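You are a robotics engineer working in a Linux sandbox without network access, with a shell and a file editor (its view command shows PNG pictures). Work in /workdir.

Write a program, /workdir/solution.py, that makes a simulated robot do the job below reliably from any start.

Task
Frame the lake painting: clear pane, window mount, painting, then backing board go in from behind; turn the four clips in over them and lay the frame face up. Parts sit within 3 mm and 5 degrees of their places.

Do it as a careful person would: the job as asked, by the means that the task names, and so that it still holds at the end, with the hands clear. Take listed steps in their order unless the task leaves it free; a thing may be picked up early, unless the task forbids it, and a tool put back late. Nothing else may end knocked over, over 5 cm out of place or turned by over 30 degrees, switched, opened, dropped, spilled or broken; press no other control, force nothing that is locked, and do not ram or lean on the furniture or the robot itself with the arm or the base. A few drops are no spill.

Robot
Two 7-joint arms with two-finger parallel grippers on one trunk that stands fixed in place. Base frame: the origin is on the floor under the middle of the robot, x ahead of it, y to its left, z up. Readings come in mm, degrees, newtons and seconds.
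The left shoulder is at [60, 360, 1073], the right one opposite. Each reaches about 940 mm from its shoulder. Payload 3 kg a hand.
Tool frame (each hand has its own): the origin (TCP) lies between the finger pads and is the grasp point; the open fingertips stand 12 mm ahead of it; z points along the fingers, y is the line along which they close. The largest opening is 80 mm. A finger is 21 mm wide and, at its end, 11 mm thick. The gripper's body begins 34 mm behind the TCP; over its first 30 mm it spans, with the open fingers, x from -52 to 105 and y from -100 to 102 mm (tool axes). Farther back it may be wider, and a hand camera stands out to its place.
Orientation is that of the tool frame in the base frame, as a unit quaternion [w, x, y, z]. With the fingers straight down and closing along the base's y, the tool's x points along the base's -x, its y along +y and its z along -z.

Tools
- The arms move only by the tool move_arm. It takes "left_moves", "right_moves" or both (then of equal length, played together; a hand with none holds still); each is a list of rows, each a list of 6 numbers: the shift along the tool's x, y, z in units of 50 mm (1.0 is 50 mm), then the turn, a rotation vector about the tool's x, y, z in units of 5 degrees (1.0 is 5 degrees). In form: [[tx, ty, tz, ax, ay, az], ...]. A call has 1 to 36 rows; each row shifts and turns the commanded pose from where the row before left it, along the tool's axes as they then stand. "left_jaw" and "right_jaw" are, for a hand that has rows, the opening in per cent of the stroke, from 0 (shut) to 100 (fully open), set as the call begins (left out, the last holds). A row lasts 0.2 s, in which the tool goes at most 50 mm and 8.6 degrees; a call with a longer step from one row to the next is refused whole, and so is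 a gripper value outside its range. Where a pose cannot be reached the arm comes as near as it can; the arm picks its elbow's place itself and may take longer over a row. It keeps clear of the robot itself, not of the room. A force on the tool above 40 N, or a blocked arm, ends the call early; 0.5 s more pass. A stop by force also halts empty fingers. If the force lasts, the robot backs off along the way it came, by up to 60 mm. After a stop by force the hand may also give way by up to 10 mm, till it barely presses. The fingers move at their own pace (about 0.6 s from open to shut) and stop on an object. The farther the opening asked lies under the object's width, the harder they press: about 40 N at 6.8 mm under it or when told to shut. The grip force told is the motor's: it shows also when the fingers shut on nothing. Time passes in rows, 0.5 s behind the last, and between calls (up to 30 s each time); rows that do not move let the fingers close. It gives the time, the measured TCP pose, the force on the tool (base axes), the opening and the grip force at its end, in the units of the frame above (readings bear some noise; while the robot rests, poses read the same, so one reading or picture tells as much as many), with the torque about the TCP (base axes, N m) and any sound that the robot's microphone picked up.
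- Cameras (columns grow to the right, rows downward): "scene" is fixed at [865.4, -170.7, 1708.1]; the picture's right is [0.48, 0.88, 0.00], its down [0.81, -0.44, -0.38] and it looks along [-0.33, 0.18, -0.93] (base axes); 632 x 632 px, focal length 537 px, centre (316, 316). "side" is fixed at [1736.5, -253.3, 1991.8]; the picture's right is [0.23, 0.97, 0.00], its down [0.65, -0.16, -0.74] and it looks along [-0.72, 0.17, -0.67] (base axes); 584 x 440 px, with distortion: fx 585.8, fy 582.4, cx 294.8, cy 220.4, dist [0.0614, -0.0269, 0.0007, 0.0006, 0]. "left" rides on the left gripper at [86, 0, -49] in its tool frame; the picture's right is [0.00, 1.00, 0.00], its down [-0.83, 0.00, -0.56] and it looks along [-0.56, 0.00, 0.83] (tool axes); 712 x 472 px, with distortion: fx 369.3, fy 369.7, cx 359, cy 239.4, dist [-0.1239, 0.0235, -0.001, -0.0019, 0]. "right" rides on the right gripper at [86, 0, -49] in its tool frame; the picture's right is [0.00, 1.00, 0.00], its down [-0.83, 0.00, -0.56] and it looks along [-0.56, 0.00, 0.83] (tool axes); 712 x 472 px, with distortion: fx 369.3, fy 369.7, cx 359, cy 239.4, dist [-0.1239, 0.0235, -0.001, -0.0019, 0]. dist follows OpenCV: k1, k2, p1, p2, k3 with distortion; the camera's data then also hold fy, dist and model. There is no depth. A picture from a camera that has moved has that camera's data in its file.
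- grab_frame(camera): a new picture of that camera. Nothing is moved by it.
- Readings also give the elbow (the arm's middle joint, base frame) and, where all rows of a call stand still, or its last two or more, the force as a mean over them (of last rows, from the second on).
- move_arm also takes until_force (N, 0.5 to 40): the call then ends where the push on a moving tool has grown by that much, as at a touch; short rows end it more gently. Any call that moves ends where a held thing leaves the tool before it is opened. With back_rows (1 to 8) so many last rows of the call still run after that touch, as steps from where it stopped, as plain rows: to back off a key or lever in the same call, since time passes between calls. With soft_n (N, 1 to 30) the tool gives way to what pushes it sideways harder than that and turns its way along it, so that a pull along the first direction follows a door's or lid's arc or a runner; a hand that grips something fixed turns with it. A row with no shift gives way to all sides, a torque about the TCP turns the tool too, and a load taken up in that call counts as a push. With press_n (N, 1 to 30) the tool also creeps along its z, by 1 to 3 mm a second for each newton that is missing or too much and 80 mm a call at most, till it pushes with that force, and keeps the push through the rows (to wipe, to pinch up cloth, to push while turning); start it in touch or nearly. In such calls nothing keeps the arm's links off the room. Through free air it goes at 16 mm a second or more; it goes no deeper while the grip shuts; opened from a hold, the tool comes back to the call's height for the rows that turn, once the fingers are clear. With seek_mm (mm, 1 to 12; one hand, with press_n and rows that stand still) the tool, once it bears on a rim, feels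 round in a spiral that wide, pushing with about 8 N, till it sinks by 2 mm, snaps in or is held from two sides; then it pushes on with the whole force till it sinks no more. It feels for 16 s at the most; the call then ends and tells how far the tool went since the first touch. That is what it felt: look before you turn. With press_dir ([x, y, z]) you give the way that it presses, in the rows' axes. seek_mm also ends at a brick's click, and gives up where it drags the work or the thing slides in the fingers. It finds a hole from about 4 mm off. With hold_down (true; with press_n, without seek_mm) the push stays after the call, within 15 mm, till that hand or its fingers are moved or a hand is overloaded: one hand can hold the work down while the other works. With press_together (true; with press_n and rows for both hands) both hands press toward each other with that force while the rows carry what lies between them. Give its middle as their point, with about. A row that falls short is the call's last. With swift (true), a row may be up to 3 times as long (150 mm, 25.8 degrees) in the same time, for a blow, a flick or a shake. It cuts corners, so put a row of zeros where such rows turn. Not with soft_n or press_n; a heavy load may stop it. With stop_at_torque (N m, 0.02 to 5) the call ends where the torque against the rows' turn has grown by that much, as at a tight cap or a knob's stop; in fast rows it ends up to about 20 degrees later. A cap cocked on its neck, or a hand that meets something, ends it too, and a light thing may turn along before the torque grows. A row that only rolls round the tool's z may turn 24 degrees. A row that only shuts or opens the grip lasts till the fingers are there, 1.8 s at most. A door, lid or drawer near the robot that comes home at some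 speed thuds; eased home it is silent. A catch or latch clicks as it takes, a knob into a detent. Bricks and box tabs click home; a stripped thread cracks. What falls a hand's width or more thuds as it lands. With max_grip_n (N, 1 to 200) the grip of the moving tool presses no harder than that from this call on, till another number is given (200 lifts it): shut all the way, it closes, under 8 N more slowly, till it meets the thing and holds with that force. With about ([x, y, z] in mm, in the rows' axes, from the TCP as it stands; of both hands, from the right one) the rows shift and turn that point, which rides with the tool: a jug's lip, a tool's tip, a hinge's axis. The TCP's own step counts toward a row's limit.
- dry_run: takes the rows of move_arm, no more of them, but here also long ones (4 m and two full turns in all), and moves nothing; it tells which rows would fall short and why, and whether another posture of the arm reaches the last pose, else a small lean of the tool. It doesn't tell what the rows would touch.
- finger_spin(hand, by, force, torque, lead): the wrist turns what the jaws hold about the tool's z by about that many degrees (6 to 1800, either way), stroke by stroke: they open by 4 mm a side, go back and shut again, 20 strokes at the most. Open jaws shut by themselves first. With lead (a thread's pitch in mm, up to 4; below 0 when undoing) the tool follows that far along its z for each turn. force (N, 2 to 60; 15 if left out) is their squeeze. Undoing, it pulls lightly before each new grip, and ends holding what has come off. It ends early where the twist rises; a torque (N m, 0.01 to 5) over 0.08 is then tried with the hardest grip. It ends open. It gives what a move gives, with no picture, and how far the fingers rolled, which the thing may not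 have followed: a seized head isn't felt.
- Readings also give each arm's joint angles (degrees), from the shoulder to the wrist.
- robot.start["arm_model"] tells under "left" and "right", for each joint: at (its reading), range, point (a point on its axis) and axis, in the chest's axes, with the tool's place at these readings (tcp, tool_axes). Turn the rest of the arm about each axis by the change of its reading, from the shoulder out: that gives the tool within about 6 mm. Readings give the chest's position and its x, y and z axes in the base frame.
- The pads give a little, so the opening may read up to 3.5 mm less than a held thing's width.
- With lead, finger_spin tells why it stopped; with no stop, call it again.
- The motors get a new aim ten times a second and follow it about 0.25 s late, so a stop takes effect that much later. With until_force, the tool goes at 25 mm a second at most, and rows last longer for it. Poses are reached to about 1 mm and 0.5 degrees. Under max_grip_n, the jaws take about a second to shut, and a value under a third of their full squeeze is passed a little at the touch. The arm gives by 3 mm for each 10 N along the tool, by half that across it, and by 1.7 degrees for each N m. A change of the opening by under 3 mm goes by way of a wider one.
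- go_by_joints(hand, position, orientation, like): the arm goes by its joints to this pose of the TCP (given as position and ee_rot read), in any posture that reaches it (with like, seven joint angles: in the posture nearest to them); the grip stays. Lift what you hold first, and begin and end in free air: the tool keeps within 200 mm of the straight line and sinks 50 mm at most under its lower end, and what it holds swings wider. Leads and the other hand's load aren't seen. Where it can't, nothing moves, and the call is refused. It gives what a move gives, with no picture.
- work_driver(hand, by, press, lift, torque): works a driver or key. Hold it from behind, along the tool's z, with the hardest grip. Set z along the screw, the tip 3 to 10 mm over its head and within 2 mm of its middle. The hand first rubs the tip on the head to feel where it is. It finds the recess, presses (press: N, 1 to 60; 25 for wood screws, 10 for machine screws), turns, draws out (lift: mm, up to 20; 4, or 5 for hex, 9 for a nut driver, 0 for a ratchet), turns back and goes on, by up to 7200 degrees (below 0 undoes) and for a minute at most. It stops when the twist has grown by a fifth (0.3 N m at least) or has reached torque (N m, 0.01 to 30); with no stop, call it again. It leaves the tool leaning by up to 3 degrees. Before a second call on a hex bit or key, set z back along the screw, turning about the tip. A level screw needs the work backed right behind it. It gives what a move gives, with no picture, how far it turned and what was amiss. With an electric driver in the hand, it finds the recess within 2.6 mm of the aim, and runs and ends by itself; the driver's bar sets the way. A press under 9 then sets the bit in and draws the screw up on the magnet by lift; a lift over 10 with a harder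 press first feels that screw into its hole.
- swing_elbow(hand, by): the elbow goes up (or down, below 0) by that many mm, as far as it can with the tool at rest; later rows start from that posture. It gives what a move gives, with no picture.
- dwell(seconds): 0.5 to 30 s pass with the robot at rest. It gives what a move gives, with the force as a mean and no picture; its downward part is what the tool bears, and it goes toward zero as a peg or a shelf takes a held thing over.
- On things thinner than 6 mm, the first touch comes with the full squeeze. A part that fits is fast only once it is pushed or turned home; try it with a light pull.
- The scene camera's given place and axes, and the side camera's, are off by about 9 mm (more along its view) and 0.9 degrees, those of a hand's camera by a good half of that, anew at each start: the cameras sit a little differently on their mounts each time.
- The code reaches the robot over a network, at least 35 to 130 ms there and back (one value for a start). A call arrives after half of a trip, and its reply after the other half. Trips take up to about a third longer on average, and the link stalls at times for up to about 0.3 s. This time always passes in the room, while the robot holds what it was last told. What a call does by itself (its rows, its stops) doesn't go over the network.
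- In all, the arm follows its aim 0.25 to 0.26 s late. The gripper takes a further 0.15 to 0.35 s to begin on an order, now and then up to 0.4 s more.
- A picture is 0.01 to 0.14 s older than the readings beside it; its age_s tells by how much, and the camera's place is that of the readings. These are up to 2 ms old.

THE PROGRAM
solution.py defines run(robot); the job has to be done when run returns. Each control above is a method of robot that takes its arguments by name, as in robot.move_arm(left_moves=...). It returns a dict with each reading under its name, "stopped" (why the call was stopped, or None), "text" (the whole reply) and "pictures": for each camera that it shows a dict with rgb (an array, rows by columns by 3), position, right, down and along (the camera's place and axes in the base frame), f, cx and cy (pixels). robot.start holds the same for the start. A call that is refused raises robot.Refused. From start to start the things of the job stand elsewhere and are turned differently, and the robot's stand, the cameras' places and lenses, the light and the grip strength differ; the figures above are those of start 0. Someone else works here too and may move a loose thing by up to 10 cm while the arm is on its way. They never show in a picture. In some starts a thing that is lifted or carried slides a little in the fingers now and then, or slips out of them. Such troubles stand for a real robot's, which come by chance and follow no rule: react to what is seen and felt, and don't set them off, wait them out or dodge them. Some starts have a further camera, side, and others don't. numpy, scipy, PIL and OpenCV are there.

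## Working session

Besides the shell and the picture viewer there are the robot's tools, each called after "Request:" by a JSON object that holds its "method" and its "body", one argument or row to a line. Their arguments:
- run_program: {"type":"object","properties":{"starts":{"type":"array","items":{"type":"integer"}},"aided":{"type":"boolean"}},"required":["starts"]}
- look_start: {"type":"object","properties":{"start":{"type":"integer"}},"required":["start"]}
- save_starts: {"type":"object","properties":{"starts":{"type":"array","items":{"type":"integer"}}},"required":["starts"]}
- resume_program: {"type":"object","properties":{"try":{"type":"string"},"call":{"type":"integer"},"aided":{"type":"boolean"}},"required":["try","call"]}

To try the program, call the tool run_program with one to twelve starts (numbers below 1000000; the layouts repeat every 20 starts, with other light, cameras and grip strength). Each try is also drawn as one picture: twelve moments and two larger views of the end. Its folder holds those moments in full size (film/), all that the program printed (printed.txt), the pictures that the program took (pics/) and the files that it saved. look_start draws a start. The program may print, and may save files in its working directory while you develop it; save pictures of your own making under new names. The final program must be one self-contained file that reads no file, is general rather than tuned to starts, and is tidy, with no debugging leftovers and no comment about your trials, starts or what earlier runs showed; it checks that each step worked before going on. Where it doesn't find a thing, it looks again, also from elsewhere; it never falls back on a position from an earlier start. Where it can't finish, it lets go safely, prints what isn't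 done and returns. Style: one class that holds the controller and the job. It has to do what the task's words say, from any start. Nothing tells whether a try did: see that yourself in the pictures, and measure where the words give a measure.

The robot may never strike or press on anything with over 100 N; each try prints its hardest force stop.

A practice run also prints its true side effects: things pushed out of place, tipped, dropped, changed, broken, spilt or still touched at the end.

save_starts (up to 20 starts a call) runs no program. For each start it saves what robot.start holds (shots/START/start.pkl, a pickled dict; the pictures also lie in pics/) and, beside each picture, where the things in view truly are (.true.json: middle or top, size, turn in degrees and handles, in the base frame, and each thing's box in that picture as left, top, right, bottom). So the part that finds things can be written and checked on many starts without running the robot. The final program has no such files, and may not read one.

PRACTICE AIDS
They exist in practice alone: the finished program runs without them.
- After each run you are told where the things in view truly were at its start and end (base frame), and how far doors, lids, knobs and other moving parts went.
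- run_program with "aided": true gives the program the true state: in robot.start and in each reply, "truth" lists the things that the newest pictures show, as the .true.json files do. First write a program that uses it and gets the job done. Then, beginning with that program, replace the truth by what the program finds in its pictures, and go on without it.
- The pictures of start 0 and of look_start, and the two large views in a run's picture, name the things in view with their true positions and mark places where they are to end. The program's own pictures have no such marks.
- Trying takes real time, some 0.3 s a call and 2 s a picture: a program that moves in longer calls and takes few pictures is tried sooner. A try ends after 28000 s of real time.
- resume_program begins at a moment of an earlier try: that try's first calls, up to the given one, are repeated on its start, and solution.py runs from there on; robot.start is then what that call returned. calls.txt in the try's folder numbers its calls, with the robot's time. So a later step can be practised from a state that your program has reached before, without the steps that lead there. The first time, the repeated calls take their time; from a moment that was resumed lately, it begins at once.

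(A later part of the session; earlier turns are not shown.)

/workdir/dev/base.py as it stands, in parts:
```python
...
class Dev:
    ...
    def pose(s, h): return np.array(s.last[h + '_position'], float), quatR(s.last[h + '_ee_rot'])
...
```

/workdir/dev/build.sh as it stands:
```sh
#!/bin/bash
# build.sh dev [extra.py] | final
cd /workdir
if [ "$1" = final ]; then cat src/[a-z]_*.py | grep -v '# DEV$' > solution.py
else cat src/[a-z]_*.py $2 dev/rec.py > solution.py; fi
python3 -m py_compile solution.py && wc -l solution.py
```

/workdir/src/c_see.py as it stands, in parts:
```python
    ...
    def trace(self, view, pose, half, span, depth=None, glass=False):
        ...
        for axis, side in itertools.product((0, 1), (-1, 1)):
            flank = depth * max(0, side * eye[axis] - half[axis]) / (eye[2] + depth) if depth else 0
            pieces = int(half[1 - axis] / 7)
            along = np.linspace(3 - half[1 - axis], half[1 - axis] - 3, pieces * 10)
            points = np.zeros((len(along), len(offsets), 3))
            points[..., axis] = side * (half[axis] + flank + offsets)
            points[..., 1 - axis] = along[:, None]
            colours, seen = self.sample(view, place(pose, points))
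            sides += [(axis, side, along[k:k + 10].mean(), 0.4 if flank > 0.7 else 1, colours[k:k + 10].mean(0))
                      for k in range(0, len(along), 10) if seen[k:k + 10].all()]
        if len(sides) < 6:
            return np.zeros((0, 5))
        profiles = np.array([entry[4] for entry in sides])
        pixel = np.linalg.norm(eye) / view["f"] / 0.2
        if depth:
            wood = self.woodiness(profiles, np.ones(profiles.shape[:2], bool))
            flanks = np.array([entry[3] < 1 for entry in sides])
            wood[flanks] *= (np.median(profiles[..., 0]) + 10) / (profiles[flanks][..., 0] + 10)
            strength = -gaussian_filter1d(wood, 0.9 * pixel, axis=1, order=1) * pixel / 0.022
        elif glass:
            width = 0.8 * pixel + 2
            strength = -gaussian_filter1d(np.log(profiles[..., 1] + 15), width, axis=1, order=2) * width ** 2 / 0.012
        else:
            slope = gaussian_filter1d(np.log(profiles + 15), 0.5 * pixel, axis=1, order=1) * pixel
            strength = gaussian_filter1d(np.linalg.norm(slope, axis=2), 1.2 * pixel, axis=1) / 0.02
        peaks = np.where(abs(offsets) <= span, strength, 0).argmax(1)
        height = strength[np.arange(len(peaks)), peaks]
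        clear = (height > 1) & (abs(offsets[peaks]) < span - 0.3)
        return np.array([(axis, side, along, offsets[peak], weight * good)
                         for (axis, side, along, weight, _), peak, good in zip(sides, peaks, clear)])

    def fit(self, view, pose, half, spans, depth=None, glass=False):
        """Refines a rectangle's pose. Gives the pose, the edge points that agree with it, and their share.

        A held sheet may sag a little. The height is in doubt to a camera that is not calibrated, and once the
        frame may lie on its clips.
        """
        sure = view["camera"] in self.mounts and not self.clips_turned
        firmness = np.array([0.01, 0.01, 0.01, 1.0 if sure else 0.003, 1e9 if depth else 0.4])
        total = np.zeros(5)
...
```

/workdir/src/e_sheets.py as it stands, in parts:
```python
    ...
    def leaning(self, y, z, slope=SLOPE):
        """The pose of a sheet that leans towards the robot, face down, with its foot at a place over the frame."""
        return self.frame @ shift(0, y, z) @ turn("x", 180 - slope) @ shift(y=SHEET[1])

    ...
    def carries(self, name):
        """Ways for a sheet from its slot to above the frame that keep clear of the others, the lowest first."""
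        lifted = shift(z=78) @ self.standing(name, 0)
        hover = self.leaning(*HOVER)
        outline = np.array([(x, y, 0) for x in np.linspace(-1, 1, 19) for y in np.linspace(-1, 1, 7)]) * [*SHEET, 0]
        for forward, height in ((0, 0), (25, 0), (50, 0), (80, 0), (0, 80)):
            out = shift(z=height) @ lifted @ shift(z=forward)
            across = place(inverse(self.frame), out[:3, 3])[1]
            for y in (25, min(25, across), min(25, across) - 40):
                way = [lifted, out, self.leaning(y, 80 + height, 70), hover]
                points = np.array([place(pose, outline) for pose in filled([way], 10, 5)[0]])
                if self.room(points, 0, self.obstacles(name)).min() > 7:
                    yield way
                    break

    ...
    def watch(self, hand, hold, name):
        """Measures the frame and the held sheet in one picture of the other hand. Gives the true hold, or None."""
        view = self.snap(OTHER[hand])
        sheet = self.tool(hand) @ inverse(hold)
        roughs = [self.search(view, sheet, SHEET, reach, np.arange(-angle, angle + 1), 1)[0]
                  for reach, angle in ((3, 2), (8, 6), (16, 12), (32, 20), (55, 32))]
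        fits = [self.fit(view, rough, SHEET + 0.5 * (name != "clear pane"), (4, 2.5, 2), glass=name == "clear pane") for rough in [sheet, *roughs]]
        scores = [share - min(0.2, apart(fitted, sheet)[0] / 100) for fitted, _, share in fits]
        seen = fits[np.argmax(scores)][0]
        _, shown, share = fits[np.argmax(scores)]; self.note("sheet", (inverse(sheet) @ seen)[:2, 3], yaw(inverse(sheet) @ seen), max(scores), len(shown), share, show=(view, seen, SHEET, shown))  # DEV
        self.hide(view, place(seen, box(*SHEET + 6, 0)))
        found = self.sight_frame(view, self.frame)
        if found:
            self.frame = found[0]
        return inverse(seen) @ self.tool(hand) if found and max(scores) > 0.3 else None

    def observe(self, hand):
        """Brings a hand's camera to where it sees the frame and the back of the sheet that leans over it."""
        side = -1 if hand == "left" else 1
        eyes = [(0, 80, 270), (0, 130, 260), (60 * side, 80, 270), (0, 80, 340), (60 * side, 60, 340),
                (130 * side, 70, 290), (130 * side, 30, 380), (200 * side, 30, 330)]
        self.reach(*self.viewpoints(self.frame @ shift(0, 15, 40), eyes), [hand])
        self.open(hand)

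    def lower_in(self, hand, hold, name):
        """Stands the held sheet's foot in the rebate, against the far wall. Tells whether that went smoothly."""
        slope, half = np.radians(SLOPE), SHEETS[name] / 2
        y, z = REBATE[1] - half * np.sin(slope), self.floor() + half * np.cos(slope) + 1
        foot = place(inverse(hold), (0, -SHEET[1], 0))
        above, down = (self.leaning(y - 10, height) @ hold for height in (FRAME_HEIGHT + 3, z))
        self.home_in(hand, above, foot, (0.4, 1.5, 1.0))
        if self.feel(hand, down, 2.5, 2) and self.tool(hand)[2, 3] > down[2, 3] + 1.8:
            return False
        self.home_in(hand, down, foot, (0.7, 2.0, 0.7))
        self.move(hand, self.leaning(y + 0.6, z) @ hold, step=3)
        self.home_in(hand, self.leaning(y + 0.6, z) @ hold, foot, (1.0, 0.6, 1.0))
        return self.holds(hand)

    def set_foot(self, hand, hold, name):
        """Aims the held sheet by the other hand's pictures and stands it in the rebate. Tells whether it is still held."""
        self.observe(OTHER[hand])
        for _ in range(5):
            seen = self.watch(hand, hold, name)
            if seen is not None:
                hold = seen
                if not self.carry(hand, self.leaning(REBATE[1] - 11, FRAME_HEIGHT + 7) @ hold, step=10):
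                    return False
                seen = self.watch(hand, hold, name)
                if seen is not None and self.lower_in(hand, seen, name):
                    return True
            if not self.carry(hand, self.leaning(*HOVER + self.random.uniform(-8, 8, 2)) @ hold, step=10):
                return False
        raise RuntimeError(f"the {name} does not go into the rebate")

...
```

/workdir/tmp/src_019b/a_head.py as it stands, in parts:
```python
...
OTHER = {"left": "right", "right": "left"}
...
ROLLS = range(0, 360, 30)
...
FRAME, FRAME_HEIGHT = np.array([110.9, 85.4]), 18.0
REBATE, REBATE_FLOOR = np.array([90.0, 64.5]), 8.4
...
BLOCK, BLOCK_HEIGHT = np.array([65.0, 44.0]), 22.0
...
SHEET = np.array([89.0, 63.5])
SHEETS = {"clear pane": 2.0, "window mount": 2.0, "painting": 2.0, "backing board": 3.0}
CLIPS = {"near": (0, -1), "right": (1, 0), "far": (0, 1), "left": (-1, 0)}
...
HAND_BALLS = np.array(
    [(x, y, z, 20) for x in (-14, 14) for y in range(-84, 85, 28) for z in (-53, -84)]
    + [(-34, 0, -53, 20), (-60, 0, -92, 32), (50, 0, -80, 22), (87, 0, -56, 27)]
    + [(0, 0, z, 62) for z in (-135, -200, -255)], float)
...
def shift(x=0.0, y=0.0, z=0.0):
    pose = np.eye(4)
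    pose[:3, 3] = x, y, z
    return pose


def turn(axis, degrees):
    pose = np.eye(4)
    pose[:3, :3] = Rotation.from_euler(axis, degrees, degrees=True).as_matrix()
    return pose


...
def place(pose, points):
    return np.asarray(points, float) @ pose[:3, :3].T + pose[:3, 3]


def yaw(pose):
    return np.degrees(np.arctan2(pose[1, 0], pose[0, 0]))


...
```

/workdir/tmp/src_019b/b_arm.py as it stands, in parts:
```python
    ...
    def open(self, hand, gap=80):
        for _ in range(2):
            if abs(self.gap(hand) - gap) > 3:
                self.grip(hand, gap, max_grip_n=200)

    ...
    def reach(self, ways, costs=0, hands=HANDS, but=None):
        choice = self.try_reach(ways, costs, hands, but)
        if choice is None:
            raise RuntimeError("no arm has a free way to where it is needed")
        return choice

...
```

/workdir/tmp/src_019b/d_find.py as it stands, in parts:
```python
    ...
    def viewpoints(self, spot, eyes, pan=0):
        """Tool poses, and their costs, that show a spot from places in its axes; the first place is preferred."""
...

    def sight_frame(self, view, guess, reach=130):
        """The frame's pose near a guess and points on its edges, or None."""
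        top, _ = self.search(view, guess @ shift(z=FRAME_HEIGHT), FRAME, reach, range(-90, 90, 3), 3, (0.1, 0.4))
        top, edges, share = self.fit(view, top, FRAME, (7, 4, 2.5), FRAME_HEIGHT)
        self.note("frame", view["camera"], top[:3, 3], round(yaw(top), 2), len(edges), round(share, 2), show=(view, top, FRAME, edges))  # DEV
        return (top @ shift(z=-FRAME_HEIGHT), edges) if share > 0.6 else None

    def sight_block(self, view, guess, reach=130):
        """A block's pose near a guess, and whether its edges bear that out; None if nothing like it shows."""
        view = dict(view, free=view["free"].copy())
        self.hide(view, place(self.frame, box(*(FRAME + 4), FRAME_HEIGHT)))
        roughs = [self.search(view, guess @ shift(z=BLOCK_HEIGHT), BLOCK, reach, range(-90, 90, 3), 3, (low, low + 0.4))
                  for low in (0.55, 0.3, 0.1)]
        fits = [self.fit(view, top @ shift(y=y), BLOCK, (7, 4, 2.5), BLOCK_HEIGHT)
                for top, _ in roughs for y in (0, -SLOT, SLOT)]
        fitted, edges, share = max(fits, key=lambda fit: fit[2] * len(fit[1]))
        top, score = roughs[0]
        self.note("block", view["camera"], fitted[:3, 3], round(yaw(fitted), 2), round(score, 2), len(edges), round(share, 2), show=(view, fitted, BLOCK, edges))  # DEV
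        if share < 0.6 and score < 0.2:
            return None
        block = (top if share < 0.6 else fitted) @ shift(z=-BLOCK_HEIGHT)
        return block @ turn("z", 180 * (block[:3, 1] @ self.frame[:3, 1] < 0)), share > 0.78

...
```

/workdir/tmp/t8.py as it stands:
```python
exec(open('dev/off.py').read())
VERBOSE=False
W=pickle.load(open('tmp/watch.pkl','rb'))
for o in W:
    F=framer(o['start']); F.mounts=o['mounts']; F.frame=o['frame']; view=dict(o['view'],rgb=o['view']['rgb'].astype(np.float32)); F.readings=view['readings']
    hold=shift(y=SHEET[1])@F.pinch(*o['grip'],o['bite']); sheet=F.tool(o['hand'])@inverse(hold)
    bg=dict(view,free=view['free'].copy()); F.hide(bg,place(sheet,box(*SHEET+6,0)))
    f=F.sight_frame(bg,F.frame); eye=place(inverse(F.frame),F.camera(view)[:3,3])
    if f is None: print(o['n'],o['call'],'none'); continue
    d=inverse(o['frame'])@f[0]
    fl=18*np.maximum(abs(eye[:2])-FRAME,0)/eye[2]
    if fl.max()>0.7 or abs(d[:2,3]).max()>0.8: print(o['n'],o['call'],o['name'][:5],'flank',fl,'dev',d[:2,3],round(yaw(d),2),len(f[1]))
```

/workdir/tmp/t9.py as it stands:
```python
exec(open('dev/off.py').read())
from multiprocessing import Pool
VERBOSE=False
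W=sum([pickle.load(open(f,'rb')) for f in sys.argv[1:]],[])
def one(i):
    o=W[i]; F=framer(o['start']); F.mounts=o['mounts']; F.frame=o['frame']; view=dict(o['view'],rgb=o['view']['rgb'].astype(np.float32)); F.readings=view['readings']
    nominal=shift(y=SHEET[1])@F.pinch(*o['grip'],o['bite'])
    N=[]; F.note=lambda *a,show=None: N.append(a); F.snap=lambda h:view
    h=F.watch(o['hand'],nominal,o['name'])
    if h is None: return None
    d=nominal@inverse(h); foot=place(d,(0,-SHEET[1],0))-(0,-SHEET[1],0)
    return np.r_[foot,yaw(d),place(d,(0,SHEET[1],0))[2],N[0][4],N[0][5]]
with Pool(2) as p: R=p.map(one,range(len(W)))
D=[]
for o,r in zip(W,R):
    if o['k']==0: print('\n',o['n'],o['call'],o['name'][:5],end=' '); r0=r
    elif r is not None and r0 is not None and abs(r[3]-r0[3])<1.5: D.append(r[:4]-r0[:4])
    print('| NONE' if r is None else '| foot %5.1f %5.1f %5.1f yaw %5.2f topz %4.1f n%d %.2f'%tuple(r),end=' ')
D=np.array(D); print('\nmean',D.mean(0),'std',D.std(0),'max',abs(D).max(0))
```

```bash
cd /workdir && python3 - <<'EOF'
p='src/e_sheets.py'; s=open(p).read()
old=s[s.index("        fits = [self.fit(view, rough, SHEET + 0.5"):s.index("        scores = [share")]
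new='''        glass = name == "clear pane"
        outline = SHEET - 0.9 if glass else SHEET + 0.6
        fits = [self.fit(view, rough, outline, (4, 2.5, 2), glass=glass) for rough in [sheet, *roughs]]
'''
s=s.replace(old,new)
old=s[s.index("    def observe(self"):s.index("    def lower_in(self")]
new='''    def observe(self, hand, hold):
        """Brings the other hand's camera to where it sees the frame and most of the held sheet that leans over it."""
        side = 1 if hand == "left" else -1
        eyes = np.array([(x * side, y, z) for x in (0, 60, 130, 200)
                         for y, z in ((80, 270), (130, 255), (180, 230), (60, 340), (130, 330), (20, 380))])
        spot, sheet = self.frame @ shift(0, 15, 40), self.leaning(REBATE[1] - 11, FRAME_HEIGHT + 7)
        rim = place(sheet, [SHEET_FACE[i] for i in range(len(SHEET_FACE)) if max(abs(SHEET_FACE[i, :2] / SHEET)) > 0.99])
        sights = np.linspace(rim, place(spot, eyes)[:, None], 16)[..., None, :]
        distances = np.linalg.norm(sights - place(sheet @ hold, HAND_BALLS[:, :3]), axis=-1)
        hidden = (distances < HAND_BALLS[:, 3]).any((0, 3)).mean(1)
        costs = 150 * hidden + np.linalg.norm(eyes - (0, 100, 260), axis=1) / 8
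        index = self.reach(self.viewpoints(spot, eyes)[0], np.repeat(costs, len(ROLLS)), [OTHER[hand]])[1]
        self.note("observe", eyes[index // 12], hidden[index // 12], hidden.min())  # DEV
        self.open(OTHER[hand])

'''
s=s.replace(old,new).replace("self.observe(OTHER[hand])","self.observe(hand, hold)")
s=s.replace("rim = place(sheet, [SHEET_FACE[i] for i in range(len(SHEET_FACE)) if max(abs(SHEET_FACE[i, :2] / SHEET)) > 0.99])","rim = place(sheet, SHEET_POINTS[(abs(SHEET_POINTS[:, :2]) == SHEET).any(1)])")
s=s.replace('''        outline = np.array([(x, y, 0) for x in np.linspace(-1, 1, 19) for y in np.linspace(-1, 1, 7)]) * [*SHEET, 0]
''','').replace("place(pose, outline) for pose","place(pose, SHEET_POINTS) for pose")
open(p,'w').write(s)
p='src/a_head.py'; s=open(p).read()
s=s.replace('''SHEETS = {"clear pane"''','''SHEET_POINTS = np.array([(x, y, 0) for x in np.linspace(-1, 1, 19) for y in np.linspace(-1, 1, 11)]) * [*SHEET, 0]
SHEETS = {"clear pane"''')
open(p,'w').write(s)
p='src/d_find.py'; s=open(p).read()
s=s.replace("return (top @ shift(z=-FRAME_HEIGHT), edges) if share > 0.6 else None","return (self.grounded(top), edges) if share > 0.6 else None")
s=s.replace("block = (top if share < 0.6 else fitted) @ shift(z=-BLOCK_HEIGHT)","block = self.grounded(top if share < 0.6 else fitted)")
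s=s.replace('''    def sight_frame(self''','''    def grounded(self, pose):
        return shift(*pose[:2, 3], self.table) @ turn("z", yaw(pose))

    def sight_frame(self''')
open(p,'w').write(s)
EOF
OMP_NUM_THREADS=1 python3 tmp/t9.py tmp/watch19.pkl | cut -c1-134 > tmp/o.txt; grep clear tmp/o.txt; tail -1 tmp/o.txt; python3 tmp/t8.py | head -30 | tail -12;  OMP_NUM_THREADS=1 python3 tmp/t11.py 019 | head -7; dev/build.sh dev
```

```text
 19.40 97 clear | foot   1.0   0.2  -0.0 yaw  0.03 topz -0.0 n25 1.00 | foot   1.3   0.2  -0.1 yaw  0.07 topz  0.0 n22 1.00 
 19.41 96 clear | foot  -0.5  -0.0   0.7 yaw  0.26 topz  0.1 n24 1.00 | foot  -1.0   0.4   0.7 yaw  0.12 topz  0.1 n15 1.00 
 19.42 89 clear | foot  -1.2  -0.3   0.6 yaw -0.08 topz  0.1 n27 1.00 | foot  -0.9  -0.5   0.2 yaw  0.08 topz  0.1 n23 1.00 
 19.43 92 clear | foot   1.6  -0.6  -0.4 yaw -0.05 topz -0.1 n24 1.00 | foot   1.6  -0.8  -0.3 yaw -0.02 topz -0.1 n22 1.00 
 19.45 92 clear | foot  -1.8  -0.2   0.4 yaw -0.18 topz  0.2 n31 0.97 | foot  -1.8  -0.4   0.5 yaw -0.16 topz  0.2 n31 0.97 
 19.46 90 clear | foot   6.8  -5.0   0.0 yaw  2.89 topz -0.1 n26 1.00 | foot   6.9  -5.1   0.1 yaw  3.06 topz  0.0 n23 1.00 
 19.47 90 clear | foot  -1.1   0.1   0.4 yaw -0.16 topz  0.1 n25 1.00 | foot  -1.3   0.1   0.0 yaw -0.19 topz -0.0 n22 1.00 
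 19.48 91 clear | foot  -0.8   0.9   0.6 yaw -0.02 topz  0.2 n26 1.00 | foot  -0.8   0.7   0.4 yaw  0.01 topz  0.2 n22 1.00 
 19.49 89 clear | foot  -0.2   0.1  -0.6 yaw  0.11 topz -0.4 n25 1.00 | foot  -0.8   0.1  -0.2 yaw -0.12 topz  0.0 n23 1.00 
 19.50 96 clear | foot   0.7   0.3   0.1 yaw -0.10 topz  0.1 n25 1.00 | foot   0.6   0.6  -0.1 yaw -0.09 topz  0.0 n22 1.00 
 19.51 89 clear | foot   7.4  -4.6   0.6 yaw  3.34 topz  0.1 n25 1.00 | foot   7.4  -4.7   0.3 yaw  3.43 topz  0.0 n26 1.00 
mean [ 0.03  0.05 -0.26  0.06] std [0.36 0.35 0.35 0.11] max [1.37 1.13 0.86 0.28]
17.36 93 clear flank [0.   3.81] dev [ 0.32 -0.86] 0.3 23
17.36 96 clear flank [0.  3.8] dev [ 0.45 -0.85] 0.32 21
18.21 99 clear flank [0.   0.81] dev [0.16 0.45] -0.05 24
18.21 102 clear flank [0.   0.81] dev [0.23 0.44] -0.04 22
18.21 148 windo flank [0.77 0.  ] dev [-0.23  0.99] -0.01 29
18.21 151 windo flank [0.77 0.  ] dev [-0.31  0.92] 0.02 29
18.21 198 paint flank [0.   0.87] dev [0.78 2.94] -0.01 25
18.21 201 paint flank [0.   0.87] dev [0.89 3.67] 0.0 24
18.21 248 backi flank [4.36 0.  ] dev [0.06 3.27] 0.27 34
18.21 251 backi flank [4.36 0.  ] dev [-0.03  3.29] 0.29 35
18.22 91 clear flank [0.89 0.  ] dev [0.71 0.27] 0.08 32
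18.22 94 clear flank [0.89 0.  ] dev [0.81 0.27] 0.08 32
19.40 r54 [826 -144 -44] 0.56 n30 1.00 | r57 [826 -144 -44] 0.65 n30 1.00 | l65 [503 204 -43] 0.62 n30 1.00 | l68 [503 204 -43] 0.61 n30 1.00
19.41 r51 [738 -240 -54] 0.39 n30 1.00 | r54 [738 -240 -54] 0.60 n30 1.00 | l65 [754 255 -94] 0.37 n30 1.00 | l68 [755 255 -94] 0.52 n30 1.00
19.42 r50 [733 -203 -78] 0.53 n30 1.00 | r53 [733 -203 -78] 0.52 n30 1.00 | l62 [423 171 -44] 0.49 n21 0.70 | l65 [424 172 -45] 0.54 n30 1.00
19.43 r49 [752 -232 -42] 0.46 n30 1.00 | r52 [752 -232 -42] 0.58 n30 1.00 | l62 [428 106 -41] 0.52 n24 0.80 | l65 [427 106 -40] 0.49 n30 1.00
19.44 r52 [851 -156 -56] 0.46 n30 1.00 | r55 [851 -156 -56] 0.66 n30 1.00 | l63 [537 236 -43] 0.31 n30 1.00 | l66 [537 237 -43] 0.18 n30 1.00 | l69 [537 237 -43] 0.22 n27 0.90 | l72 [536 237 -43] 0.14 n30 1.00 | l75 [537 237 -43] 0.05 n27 0.90 | l78 [554 255 -43] 0.22 n20 0.67
19.45 r50 [710 -191 -47] 0.48 n21 0.70 | r53 [710 -191 -47] 0.64 n30 1.00 | l61 [329 181 -79] 0.25 n28 0.93 | l64 [329 181 -79] 0.33 n30 1.00
19.46 r49 [772 -221 -23] 0.50 n30 1.00 | r52 [771 -221 -23] 0.64 n30 1.00 | l60 [453 183 -78] 0.44 n21 0.70 | l63 [454 182 -78] 0.48 n28 0.93
1350 solution.py
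```

```bash
cd /workdir && sed -i "s/if fl.max()>0.7 or abs(d\[:2,3\]).max()>0.8: print/if o['name'][0]=='c' and o['k']==0: print/; s/W=pickle.load(open('tmp\/watch.pkl','rb'))/W=sum([pickle.load(open(f,'rb')) for f in sys.argv[1:]],[])/" tmp/t8.py && python3 tmp/t8.py tmp/watch.pkl tmp/watch19.pkl > tmp/a.txt && python3 - <<'EOF'
p='src/c_see.py'; s=open(p).read()
s=s.replace("sides += [(axis, side, along[k:k + 10].mean(), 0.4 if flank > 0.7 else 1, colours[k:k + 10].mean(0))","sides += [(axis, side, along[k:k + 10].mean(), flank, colours[k:k + 10].mean(0))")
s=s.replace('''        profiles = np.array([entry[4] for entry in sides])
''','''        axis, side, along, flank, profiles = map(np.array, zip(*sides))
''')
s=s.replace('''            flanks = np.array([entry[3] < 1 for entry in sides])
            wood[flanks] *= (np.median(profiles[..., 0]) + 10) / (profiles[flanks][..., 0] + 10)
''','''            wood[flank > 2] *= (np.median(profiles[..., 0]) + 10) / (profiles[flank > 2][..., 0] + 10)
''')
old=s[s.index("        return np.array([(axis, side, along, offsets[peak]"):s.index("    def fit(self")]
s=s.replace(old,'''        return np.column_stack([axis, side, along, offsets[peaks], np.where(flank > 0.7, 0.4, 1) * clear])

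''')
open(p,'w').write(s)
EOF
python3 tmp/t8.py tmp/watch.pkl tmp/watch19.pkl > tmp/b.txt; paste tmp/a.txt <(sed 's/.*dev//' tmp/b.txt)
```

```text
17.20 100 clear flank [0.65 0.  ] dev [-0.76  0.79] -0.12 32	 [-0.76  0.79] -0.12 32
17.21 102 clear flank [0.   0.79] dev [0.05 1.11] -0.05 24	 [0.02 0.27] -0.05 24
17.24 98 clear flank [0.95 0.  ] dev [0.19 0.25] -0.15 30	 [-0.45  0.25] -0.14 30
17.27 93 clear flank [0.9 0. ] dev [0.49 0.36] -0.06 30	 [-0.39  0.36] -0.02 31
17.36 93 clear flank [0.   3.81] dev [ 0.32 -0.86] 0.3 23	 [ 0.32 -0.86] 0.3 23
18.21 99 clear flank [0.   0.81] dev [0.16 0.45] -0.05 24	 [ 0.15 -0.29] -0.06 24
18.22 91 clear flank [0.89 0.  ] dev [0.71 0.27] 0.08 32	 [0.15 0.29] 0.03 32
18.23 94 clear flank [4.38 0.  ] dev [-0.82 -0.19] -0.12 34	 [-0.82 -0.19] -0.12 34
18.26 92 clear flank [0.84 0.  ] dev [ 0.34 -0.09] 0.07 33	 [-0.18 -0.05] 0.03 33
18.28 92 clear flank [0.   0.32] dev [0.12 0.37] -0.04 25	 [0.12 0.37] -0.04 25
18.29 89 clear flank [0.87 0.  ] dev [0.43 0.25] -0.13 29	 [-0.2   0.28] -0.12 29
18.30 95 clear flank [0.59 0.  ] dev [0.43 0.48] -0.01 29	 [0.43 0.48] -0.01 29
18.31 91 clear flank [0.   0.63] dev [-0.08 -0.03] -0.02 24	 [-0.08 -0.03] -0.02 24
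18.32 97 clear flank [0.83 0.  ] dev [0.1  0.06] 0.01 32	 [-0.46  0.1 ] -0.02 32
18.34 91 clear flank [0.78 0.  ] dev [ 0.47 -0.33] 0.09 32	 [-0.14 -0.33] 0.04 32
18.35 92 clear flank [0.86 0.  ] dev [0.59 0.67] 0.01 32	 [0.04 0.73] -0.06 32
19.40 97 clear flank [1.02 0.  ] dev [0.51 0.14] 0.0 33	 [-0.08  0.22] -0.06 33
19.41 96 clear flank [0.8 0. ] dev [ 0.08 -0.11] 0.04 32	 [-0.36 -0.05] -0.01 32
19.42 89 clear flank [0.73 0.  ] dev [ 0.43 -0.1 ] 0.1 32	 [-0.14 -0.01] 0.07 32
19.43 92 clear flank [4.29 0.  ] dev [-0.62  0.31] -0.13 36	 [-0.62  0.31] -0.13 36
19.45 92 clear flank [0.   0.39] dev [ 0.18 -0.26] -0.0 23	 [ 0.18 -0.26] -0.0 23
19.46 90 clear flank [0.9 0. ] dev [0.54 0.05] -0.04 31	 [-0.21  0.09] -0.05 31
19.47 90 clear flank [0.65 0.  ] dev [ 0.43 -0.53] 0.07 32	 [ 0.43 -0.53] 0.07 32
19.48 91 clear flank [1.14 0.  ] dev [ 0.19 -0.33] 0.08 31	 [-0.42 -0.3 ] 0.01 31
19.49 89 clear flank [0.96 0.  ] dev [-0.21  0.12] -0.02 31	 [-0.76  0.13] -0.03 31
19.50 96 clear flank [0.84 0.  ] dev [0.56 0.14] 0.03 33	 [0.07 0.17] -0.02 33
19.51 89 clear flank [0.88 0.  ] dev [ 0.22 -0.22] 0.06 32	 [-0.37 -0.15] -0.0 32
```

```bash
cd /workdir && dev/build.sh dev
```

```text
1348 solution.py
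```

Request:
{"method": "run_program", "body": {
  "starts": [52,53,54,55,56,57,58,59,43,44,51,61]
}}

```text
start 52: the program ran to its end; ended at 151 s after 101 calls; force stops 0; side effects: none; picture: runs/020_start52/film.png
truly, at the start (base frame, mm): 
truly, at the end (base frame, mm): picture frame middle [840.0, -70.0, 769.0], turned -50.0 degrees; clear pane middle [714.0, -51.0, 779.0], turned -46.0 degrees; window mount middle [919.0, -266.0, 829.0], turned -49.0 degrees; lake painting middle [571.0, 155.0, 829.0], turned -80.0 degrees; backing board middle [953.0, -237.0, 829.0], turned -49.0 degrees; back frame clip middle [785.0, -121.0, 782.0], turned to 0.0 degrees (shut 0.0, open 90.0); left frame clip middle [773.0, 5.0, 782.0], turned to 0.0 degrees (shut 0.0, open 90.0); right frame clip middle [908.0, -144.0, 782.0], turned to 0.0 degrees (shut 0.0, open 90.0); front frame clip middle [895.0, -19.0, 782.0], turned to 0.0 degrees (shut 0.0, open 90.0); steel ruler middle [895.0, 22.0, 761.0], turned -50.0 degrees; slotted block middle [920.0, -234.0, 771.0], turned -49.0 degrees; pencil middle [917.0, 23.0, 763.0], turned -50.0 degrees; eraser middle [826.0, 145.0, 766.0], turned -49.0 degrees; slotted block middle [546.0, 151.0, 771.0], turned -80.0 degrees; sponge middle [728.0, 200.0, 776.0]; kitchen scale tare button middle [650.0, 218.0, 779.0], slid to -0.0 (shut 0.0, open 2.0)
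truly, parts that move: back frame clip turns from 0 (shut) to 90 (open) degrees: 0 at the start, 0 to 0 on the way, 0 at the end; left frame clip turns from 0 (shut) to 90 (open) degrees: 0 at the start, 0 to 0 on the way, 0 at the end; front frame clip turns from 0 (shut) to 90 (open) degrees: 0 at the start, 0 to 0 on the way, 0 at the end; right frame clip turns from 0 (shut) to 90 (open) degrees: 0 at the start, 0 to 0 on the way, 0 at the end; kitchen scale tare button slides from 0 (shut) to 2 (open) mm: -0 at the start, -0 to -0 on the way, -0 at the end
Stopped: the left hand did not get where it was sent (None).
Not done: the clear pane is not in the frame; the window mount is not in the frame; the painting is not in the frame; the backing board is not in the frame; the clips are not all turned in; the frame does not lie face up.

start 53: the program ran to its end; ended at 637 s after 401 calls; force stops 0; side effects: none; picture: runs/020_start53/film.png
truly, at the start (base frame, mm): 
truly, at the end (base frame, mm): picture frame middle [581.0, -101.0, 779.0], turned 136.0 degrees; clear pane middle [581.0, -100.0, 778.0], turned 136.0 degrees; window mount middle [581.0, -100.0, 776.0], turned 136.0 degrees; lake painting middle [581.0, -99.0, 774.0], turned 136.0 degrees; backing board middle [581.0, -100.0, 771.0], turned 136.0 degrees; water mister middle [693.0, 467.0, 872.0], turned -105.0 degrees; kitchen scale middle [566.0, 283.0, 769.0], turned -45.0 degrees
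truly, parts that move: back frame clip turns from 0 (shut) to 90 (open) degrees: 0 at the start, 0 to 90 on the way, 89.2 at the end; left frame clip turns from 0 (shut) to 90 (open) degrees: 0 at the start, 0 to 89.7 on the way, 89.7 at the end; front frame clip turns from 0 (shut) to 90 (open) degrees: 0 at the start, 0 to 90 on the way, 90 at the end; right frame clip turns from 0 (shut) to 90 (open) degrees: 0 at the start, 0 to 90 on the way, 90 at the end; kitchen scale tare button slides from 0 (shut) to 2 (open) mm: -0 at the start, -0 to -0 on the way, -0 at the end; water mister trigger turns from 0 (shut) to 20 (open) degrees: -0 at the start, -0 to -0 on the way, -0 at the end
The painting is framed.

start 54: the program ran to its end; ended at 624 s after 392 calls; force stops 0; side effects: none; picture: runs/020_start54/film.png
truly, at the start (base frame, mm): 
truly, at the end (base frame, mm): picture frame middle [579.0, 30.0, 779.0], turned 135.0 degrees; clear pane middle [580.0, 30.0, 778.0], turned 135.0 degrees; window mount middle [579.0, 31.0, 776.0], turned 135.0 degrees; lake painting middle [579.0, 30.0, 774.0], turned 135.0 degrees; backing board middle [579.0, 30.0, 771.0], turned 135.0 degrees; water mister middle [693.0, 608.0, 872.0], turned -105.0 degrees; kitchen scale middle [566.0, 424.0, 769.0], turned -45.0 degrees; kitchen scale tare button middle [544.0, 325.0, 779.0], slid to -0.0 (shut 0.0, open 2.0); sponge middle [622.0, 307.0, 776.0]
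truly, parts that move: back frame clip turns from 0 (shut) to 90 (open) degrees: 0 at the start, 0 to 89.6 on the way, 89.2 at the end; left frame clip turns from 0 (shut) to 90 (open) degrees: 0 at the start, 0 to 90 on the way, 90 at the end; front frame clip turns from 0 (shut) to 90 (open) degrees: 0 at the start, 0 to 90 on the way, 89.4 at the end; right frame clip turns from 0 (shut) to 90 (open) degrees: 0 at the start, 0 to 90 on the way, 90 at the end; kitchen scale tare button slides from 0 (shut) to 2 (open) mm: -0 at the start, -0 to -0 on the way, -0 at the end; water mister trigger turns from 0 (shut) to 20 (open) degrees: -0 at the start, -0 to -0 on the way, -0 at the end
The painting is framed.

start 55: the program ran to its end; ended at 642 s after 394 calls; force stops 0; side effects: none; picture: runs/020_start55/film.png
truly, at the start (base frame, mm): picture frame middle [591.0, -26.0, 769.0], turned -52.0 degrees; clear pane middle [426.0, 170.0, 829.0], turned -46.0 degrees; window mount middle [761.0, -190.0, 829.0], turned -75.0 degrees; lake painting middle [458.0, 201.0, 829.0], turned -46.0 degrees; backing board middle [803.0, -178.0, 829.0], turned -75.0 degrees; kitchen scale tare button middle [544.0, 254.0, 779.0], slid to -0.0 (shut 0.0, open 2.0); sponge middle [622.0, 236.0, 776.0]; back frame clip middle [535.0, -76.0, 782.0], turned to 0.0 degrees (shut 0.0, open 90.0); slotted block middle [440.0, 183.0, 771.0], turned -46.0 degrees; right frame clip middle [657.0, -102.0, 782.0], turned to 0.0 degrees (shut 0.0, open 90.0); kitchen scale middle [566.0, 354.0, 769.0], turned -45.0 degrees; left frame clip middle [526.0, 50.0, 782.0], turned to 0.0 degrees (shut 0.0, open 90.0); eraser middle [704.0, 166.0, 766.0],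 turned -20.0 degrees; front frame clip middle [647.0, 24.0, 782.0], turned to 0.0 degrees (shut 0.0, open 90.0); slotted block middle [779.0, -185.0, 771.0], turned -75.0 degrees; water mister trigger middle [701.0, 567.0, 940.0], turned to -0.0 degrees (shut 0.0, open 20.0)
truly, at the end (base frame, mm): picture frame middle [585.0, -33.0, 779.0], turned 137.0 degrees; clear pane middle [586.0, -33.0, 778.0], turned 137.0 degrees; window mount middle [584.0, -33.0, 776.0], turned 137.0 degrees; lake painting middle [584.0, -33.0, 774.0], turned 137.0 degrees; backing board middle [584.0, -33.0, 771.0], turned 137.0 degrees; water mister trigger middle [701.0, 567.0, 940.0], turned to -0.0 degrees (shut 0.0, open 20.0); water mister middle [693.0, 537.0, 872.0], turned -105.0 degrees; kitchen scale middle [566.0, 354.0, 769.0], turned -45.0 degrees; kitchen scale tare button middle [544.0, 254.0, 779.0], slid to -0.0 (shut 0.0, open 2.0)
truly, parts that move: kitchen scale tare button slides from 0 (shut) to 2 (open) mm: -0 at the start, -0 to -0 on the way, -0 at the end; back frame clip turns from 0 (shut) to 90 (open) degrees: 0 at the start, 0 to 90 on the way, 89 at the end; right frame clip turns from 0 (shut) to 90 (open) degrees: 0 at the start, 0 to 90 on the way, 90 at the end; left frame clip turns from 0 (shut) to 90 (open) degrees: 0 at the start, 0 to 89.4 on the way, 89.3 at the end; front frame clip turns from 0 (shut) to 90 (open) degrees: 0 at the start, 0 to 90 on the way, 90 at the end; water mister trigger turns from 0 (shut) to 20 (open) degrees: -0 at the start, -0 to -0 on the way, -0 at the end
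The painting is framed.

start 56: the program ran to its end; ended at 604 s after 379 calls; force stops 0; side effects: none; picture: runs/020_start56/film.png
truly, at the start (base frame, mm): 
truly, at the end (base frame, mm): picture frame middle [538.0, 56.0, 779.0], turned 90.0 degrees; clear pane middle [539.0, 56.0, 778.0], turned 90.0 degrees; window mount middle [539.0, 56.0, 776.0], turned 90.0 degrees; lake painting middle [539.0, 56.0, 774.0], turned 90.0 degrees; backing board middle [539.0, 57.0, 771.0], turned 90.0 degrees; slotted block middle [542.0, 299.0, 771.0], turned -70.0 degrees
truly, parts that move: back frame clip turns from 0 (shut) to 90 (open) degrees: 0 at the start, 0 to 89.3 on the way, 89 at the end; left frame clip turns from 0 (shut) to 90 (open) degrees: 0 at the start, 0 to 89.9 on the way, 89.9 at the end; front frame clip turns from 0 (shut) to 90 (open) degrees: 0 at the start, 0 to 90 on the way, 89.9 at the end; right frame clip turns from 0 (shut) to 90 (open) degrees: 0 at the start, 0 to 89.9 on the way, 89.8 at the end; kitchen scale tare button slides from 0 (shut) to 2 (open) mm: -0 at the start, -0 to -0 on the way, -0 at the end
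The painting is framed.

start 57: the program ran to its end; ended at 628 s after 394 calls; force stops 0; side effects: none; picture: runs/020_start57/film.png
truly, at the start (base frame, mm): 
truly, at the end (base frame, mm): picture frame middle [595.0, 13.0, 779.0], turned 136.0 degrees; clear pane middle [595.0, 14.0, 778.0], turned 136.0 degrees; window mount middle [596.0, 14.0, 776.0], turned 136.0 degrees; lake painting middle [596.0, 13.0, 774.0], turned 136.0 degrees; backing board middle [595.0, 14.0, 771.0], turned 136.0 degrees; water mister middle [728.0, 573.0, 872.0], turned -105.0 degrees; kitchen scale middle [601.0, 389.0, 769.0], turned -45.0 degrees; kitchen scale tare button middle [579.0, 289.0, 779.0], slid to -0.0 (shut 0.0, open 2.0)
truly, parts that move: back frame clip turns from 0 (shut) to 90 (open) degrees: 0 at the start, 0 to 89.9 on the way, 88.6 at the end; left frame clip turns from 0 (shut) to 90 (open) degrees: 0 at the start, 0 to 90 on the way, 90 at the end; front frame clip turns from 0 (shut) to 90 (open) degrees: 0 at the start, 0 to 90 on the way, 89.6 at the end; right frame clip turns from 0 (shut) to 90 (open) degrees: 0 at the start, 0 to 90 on the way, 90 at the end; kitchen scale tare button slides from 0 (shut) to 2 (open) mm: -0 at the start, -0 to -0 on the way, -0 at the end
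The painting is framed.

start 58: the program ran to its end; ended at 629 s after 378 calls; force stops 0; side effects: none; picture: runs/020_start58/film.png
truly, at the start (base frame, mm): picture frame middle [604.0, -106.0, 769.0], turned -43.0 degrees; clear pane middle [424.0, 143.0, 829.0], turned -38.0 degrees; window mount middle [731.0, -295.0, 829.0], turned -55.0 degrees; lake painting middle [451.0, 178.0, 829.0], turned -38.0 degrees; backing board middle [767.0, -269.0, 829.0], turned -55.0 degrees; sponge middle [622.0, 165.0, 776.0]; eraser middle [704.0, 96.0, 766.0], turned -20.0 degrees; kitchen scale tare button middle [544.0, 183.0, 779.0], slid to -0.0 (shut 0.0, open 2.0); kitchen scale middle [566.0, 283.0, 769.0], turned -45.0 degrees; front frame clip middle [653.0, -48.0, 782.0], turned to 0.0 degrees (shut 0.0, open 90.0); left frame clip middle [528.0, -40.0, 782.0], turned to 0.0 degrees (shut 0.0, open 90.0); slotted block middle [436.0, 158.0, 771.0], turned -38.0 degrees; steel ruler middle [757.0, -35.0, 761.0], turned -43.0 degrees; pencil middle [803.0, -18.0, 763.0], turned -48.0 degrees; watercolour paper sheet middle [880.0, 32.0, 760.0]; water mister middle [693.0, 467.0, 872.0], turned -105.0 degrees
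truly, at the end (base frame, mm): picture frame middle [600.0, -103.0, 779.0], turned 136.0 degrees; clear pane middle [601.0, -103.0, 778.0], turned 136.0 degrees; window mount middle [601.0, -103.0, 776.0], turned 136.0 degrees; lake painting middle [601.0, -103.0, 774.0], turned 136.0 degrees; backing board middle [601.0, -102.0, 771.0], turned 136.0 degrees; water mister trigger middle [701.0, 497.0, 940.0], turned to -0.0 degrees (shut 0.0, open 20.0); water mister middle [693.0, 467.0, 872.0], turned -105.0 degrees; kitchen scale middle [566.0, 283.0, 769.0], turned -45.0 degrees
truly, parts that move: kitchen scale tare button slides from 0 (shut) to 2 (open) mm: -0 at the start, -0 to -0 on the way, -0 at the end; front frame clip turns from 0 (shut) to 90 (open) degrees: 0 at the start, 0 to 90 on the way, 89.6 at the end; left frame clip turns from 0 (shut) to 90 (open) degrees: 0 at the start, 0 to 90 on the way, 90 at the end; water mister trigger turns from 0 (shut) to 20 (open) degrees: -0 at the start, -0 to -0 on the way, -0 at the end; back frame clip turns from 0 (shut) to 90 (open) degrees: 0 at the start, 0 to 90 on the way, 89.8 at the end; right frame clip turns from 0 (shut) to 90 (open) degrees: 0 at the start, 0 to 89.9 on the way, 89.9 at the end
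The painting is framed.

start 59: the program ran to its end; ended at 640 s after 403 calls; force stops 0; side effects: none; picture: runs/020_start59/film.png
truly, at the start (base frame, mm): 
truly, at the end (base frame, mm): picture frame middle [613.0, -82.0, 779.0], turned 136.0 degrees; clear pane middle [613.0, -81.0, 778.0], turned 136.0 degrees; window mount middle [614.0, -82.0, 776.0], turned 136.0 degrees; lake painting middle [613.0, -81.0, 774.0], turned 136.0 degrees; backing board middle [613.0, -81.0, 771.0], turned 136.0 degrees; water mister trigger middle [736.0, 532.0, 940.0], turned to -0.0 degrees (shut 0.0, open 20.0); water mister middle [728.0, 502.0, 872.0], turned -105.0 degrees; kitchen scale middle [601.0, 318.0, 769.0], turned -45.0 degrees
truly, parts that move: back frame clip turns from 0 (shut) to 90 (open) degrees: 0 at the start, 0 to 89.3 on the way, 88.9 at the end; left frame clip turns from 0 (shut) to 90 (open) degrees: 0 at the start, 0 to 90 on the way, 90 at the end; front frame clip turns from 0 (shut) to 90 (open) degrees: 0 at the start, 0 to 89.4 on the way, 89 at the end; right frame clip turns from 0 (shut) to 90 (open) degrees: 0 at the start, 0 to 90 on the way, 90 at the end; kitchen scale tare button slides from 0 (shut) to 2 (open) mm: -0 at the start, -0 to -0 on the way, -0 at the end; water mister trigger turns from 0 (shut) to 20 (open) degrees: -0 at the start, -0 to -0 on the way, -0 at the end
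The painting is framed.

start 43: the program ran to its end; ended at 765 s after 507 calls; force stops 0; side effects: art rack on the floor; picture: runs/020_start43/film.png
truly, at the start (base frame, mm): picture frame middle [577.0, -64.0, 769.0], turned -39.0 degrees; clear pane middle [416.0, 91.0, 829.0], turned -40.0 degrees; window mount middle [739.0, -246.0, 829.0], turned -42.0 degrees; lake painting middle [444.0, 125.0, 829.0], turned -40.0 degrees; backing board middle [768.0, -214.0, 829.0], turned -42.0 degrees; kitchen scale tare button middle [544.0, 183.0, 779.0], slid to -0.0 (shut 0.0, open 2.0); sponge middle [622.0, 165.0, 776.0]; kitchen scale middle [566.0, 283.0, 769.0], turned -45.0 degrees; slotted block middle [428.0, 105.0, 771.0], turned -40.0 degrees; front frame clip middle [621.0, -3.0, 782.0], turned to 0.0 degrees (shut 0.0, open 90.0); eraser middle [704.0, 95.0, 766.0], turned -20.0 degrees; left frame clip middle [496.0, -4.0, 782.0], turned to 0.0 degrees (shut 0.0, open 90.0); back frame clip middle [533.0, -125.0, 782.0], turned to 0.0 degrees (shut 0.0, open 90.0); water mister middle [693.0, 467.0, 872.0], turned -105.0 degrees; steel ruler middle [757.0, -35.0, 761.0], turned -43.0 degrees; water mister trigger middle [701.0, 496.0, 940.0], turned to -0.0 degrees (shut 0.0, open 20.0)
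truly, at the end (base frame, mm): picture frame middle [303.0, 133.0, 769.0], turned -133.0 degrees; clear pane middle [304.0, 132.0, 769.0], turned -133.0 degrees; window mount middle [304.0, 133.0, 771.0], turned -133.0 degrees; lake painting middle [304.0, 133.0, 773.0], turned -133.0 degrees; backing board middle [304.0, 133.0, 776.0], turned -133.0 degrees; water mister trigger middle [701.0, 496.0, 940.0], turned to -0.0 degrees (shut 0.0, open 20.0); water mister middle [693.0, 467.0, 872.0], turned -105.0 degrees; kitchen scale middle [566.0, 283.0, 769.0], turned -45.0 degrees
truly, parts that move: kitchen scale tare button slides from 0 (shut) to 2 (open) mm: -0 at the start, -0 to -0 on the way, -0 at the end; front frame clip turns from 0 (shut) to 90 (open) degrees: 0 at the start, 0 to 89.9 on the way, 89.9 at the end; left frame clip turns from 0 (shut) to 90 (open) degrees: 0 at the start, 0 to 90 on the way, 90 at the end; back frame clip turns from 0 (shut) to 90 (open) degrees: 0 at the start, 0 to 90 on the way, 89.5 at the end; water mister trigger turns from 0 (shut) to 20 (open) degrees: -0 at the start, -0 to -0 on the way, -0 at the end; right frame clip turns from 0 (shut) to 90 (open) degrees: 0 at the start, 0 to 89.8 on the way, 89.8 at the end
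Stopped: no hand can draw the frame to the table's edge.
Not done: the frame does not lie face up.

start 44: the program ran to its end; ended at 428 s after 259 calls; force stops 0; side effects: none; picture: runs/020_start44/film.png
truly, at the start (base frame, mm): picture frame middle [711.0, 41.0, 769.0], turned -47.0 degrees; clear pane middle [523.0, 223.0, 829.0], turned -43.0 degrees; window mount middle [835.0, -166.0, 829.0], turned -56.0 degrees; lake painting middle [553.0, 255.0, 829.0], turned -43.0 degrees; backing board middle [871.0, -142.0, 829.0], turned -56.0 degrees; slotted block middle [535.0, 236.0, 771.0], turned -43.0 degrees; left frame clip middle [639.0, 111.0, 782.0], turned to 0.0 degrees (shut 0.0, open 90.0); kitchen scale tare button middle [650.0, 289.0, 779.0], slid to -0.0 (shut 0.0, open 2.0); sponge middle [728.0, 271.0, 776.0]; back frame clip middle [659.0, -14.0, 782.0], turned to 0.0 degrees (shut 0.0, open 90.0); kitchen scale middle [672.0, 389.0, 769.0], turned -45.0 degrees; front frame clip middle [763.0, 95.0, 782.0], turned to 0.0 degrees (shut 0.0, open 90.0); eraser middle [810.0, 202.0, 766.0], turned -20.0 degrees
truly, at the end (base frame, mm): picture frame middle [721.0, 49.0, 769.0], turned -47.0 degrees; clear pane middle [722.0, 50.0, 769.0], turned -47.0 degrees; window mount middle [722.0, 49.0, 771.0], turned -47.0 degrees; lake painting middle [722.0, 49.0, 773.0], turned -47.0 degrees; backing board middle [871.0, -142.0, 829.0], turned -56.0 degrees; kitchen scale middle [672.0, 389.0, 769.0], turned -45.0 degrees; water mister middle [799.0, 573.0, 872.0], turned -105.0 degrees
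truly, parts that move: left frame clip turns from 0 (shut) to 90 (open) degrees: 0 at the start, 0 to 0 on the way, 0 at the end; kitchen scale tare button slides from 0 (shut) to 2 (open) mm: -0 at the start, -0 to -0 on the way, -0 at the end; back frame clip turns from 0 (shut) to 90 (open) degrees: 0 at the start, 0 to 0 on the way, 0 at the end; front frame clip turns from 0 (shut) to 90 (open) degrees: 0 at the start, 0 to 0 on the way, 0 at the end; right frame clip turns from 0 (shut) to 90 (open) degrees: 0 at the start, 0 to 0 on the way, 0 at the end; water mister trigger turns from 0 (shut) to 20 (open) degrees: -0 at the start, -0 to -0 on the way, -0 at the end
Stopped: no hand can take the backing board to the frame.
Not done: the backing board is not in the frame; the clips are not all turned in; the frame does not lie face up.

start 51: the program ran to its end; ended at 623 s after 385 calls; force stops 0; side effects: none; picture: runs/020_start51/film.png
truly, at the start (base frame, mm): picture frame middle [514.0, -45.0, 769.0], turned -38.0 degrees; clear pane middle [382.0, 168.0, 829.0], turned -48.0 degrees; window mount middle [692.0, -247.0, 829.0], turned -59.0 degrees; lake painting middle [415.0, 197.0, 829.0], turned -48.0 degrees; backing board middle [730.0, -224.0, 829.0], turned -59.0 degrees; sponge middle [586.0, 201.0, 776.0]; kitchen scale tare button middle [508.0, 219.0, 779.0], slid to -0.0 (shut 0.0, open 2.0); kitchen scale middle [530.0, 318.0, 769.0], turned -45.0 degrees; eraser middle [668.0, 131.0, 766.0], turned -20.0 degrees; slotted block middle [708.0, -237.0, 771.0], turned -59.0 degrees; water mister middle [657.0, 502.0, 872.0], turned -105.0 degrees; front frame clip middle [558.0, 16.0, 782.0], turned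 to 0.0 degrees (shut 0.0, open 90.0); slotted block middle [396.0, 180.0, 771.0], turned -48.0 degrees; right frame clip middle [596.0, -104.0, 782.0], turned to 0.0 degrees (shut 0.0, open 90.0); back frame clip middle [471.0, -107.0, 782.0], turned to 0.0 degrees (shut 0.0, open 90.0); left frame clip middle [433.0, 14.0, 782.0], turned to 0.0 degrees (shut 0.0, open 90.0)
truly, at the end (base frame, mm): picture frame middle [512.0, -49.0, 779.0], turned 135.0 degrees; clear pane middle [513.0, -49.0, 778.0], turned 135.0 degrees; window mount middle [513.0, -49.0, 776.0], turned 135.0 degrees; lake painting middle [513.0, -48.0, 774.0], turned 135.0 degrees; backing board middle [513.0, -49.0, 771.0], turned 135.0 degrees; water mister middle [657.0, 502.0, 872.0], turned -105.0 degrees; kitchen scale middle [530.0, 318.0, 769.0], turned -45.0 degrees
truly, parts that move: kitchen scale tare button slides from 0 (shut) to 2 (open) mm: -0 at the start, -0 to -0 on the way, -0 at the end; front frame clip turns from 0 (shut) to 90 (open) degrees: 0 at the start, 0 to 90 on the way, 89.9 at the end; right frame clip turns from 0 (shut) to 90 (open) degrees: 0 at the start, 0 to 90 on the way, 90 at the end; back frame clip turns from 0 (shut) to 90 (open) degrees: 0 at the start, 0 to 90 on the way, 90 at the end; left frame clip turns from 0 (shut) to 90 (open) degrees: 0 at the start, 0 to 90 on the way, 90 at the end; water mister trigger turns from 0 (shut) to 20 (open) degrees: -0 at the start, -0 to -0 on the way, -0 at the end
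The painting is framed.

start 61: the program ran to its end; ended at 719 s after 447 calls; force stops 0; side effects: none; picture: runs/020_start61/film.png
truly, at the start (base frame, mm): 
truly, at the end (base frame, mm): picture frame middle [728.0, 7.0, 779.0], turned 90.0 degrees; clear pane middle [729.0, 7.0, 778.0], turned 90.0 degrees; window mount middle [729.0, 7.0, 776.0], turned 90.0 degrees; lake painting middle [729.0, 7.0, 774.0], turned 90.0 degrees; backing board middle [729.0, 6.0, 771.0], turned 90.0 degrees
truly, parts that move: right frame clip turns from 0 (shut) to 90 (open) degrees: 0 at the start, 0 to 90 on the way, 90 at the end; back frame clip turns from 0 (shut) to 90 (open) degrees: 0 at the start, 0 to 90 on the way, 89.4 at the end; front frame clip turns from 0 (shut) to 90 (open) degrees: 0 at the start, 0 to 90 on the way, 90 at the end; left frame clip turns from 0 (shut) to 90 (open) degrees: 0 at the start, 0 to 90 on the way, 90 at the end; kitchen scale tare button slides from 0 (shut) to 2 (open) mm: -0 at the start, -0 to -0 on the way, -0 at the end; paper tin lid turns from 0 (shut) to 150 (open) degrees: -0 at the start, -0 to -0 on the way, -0 at the end
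The painting is framed.
```

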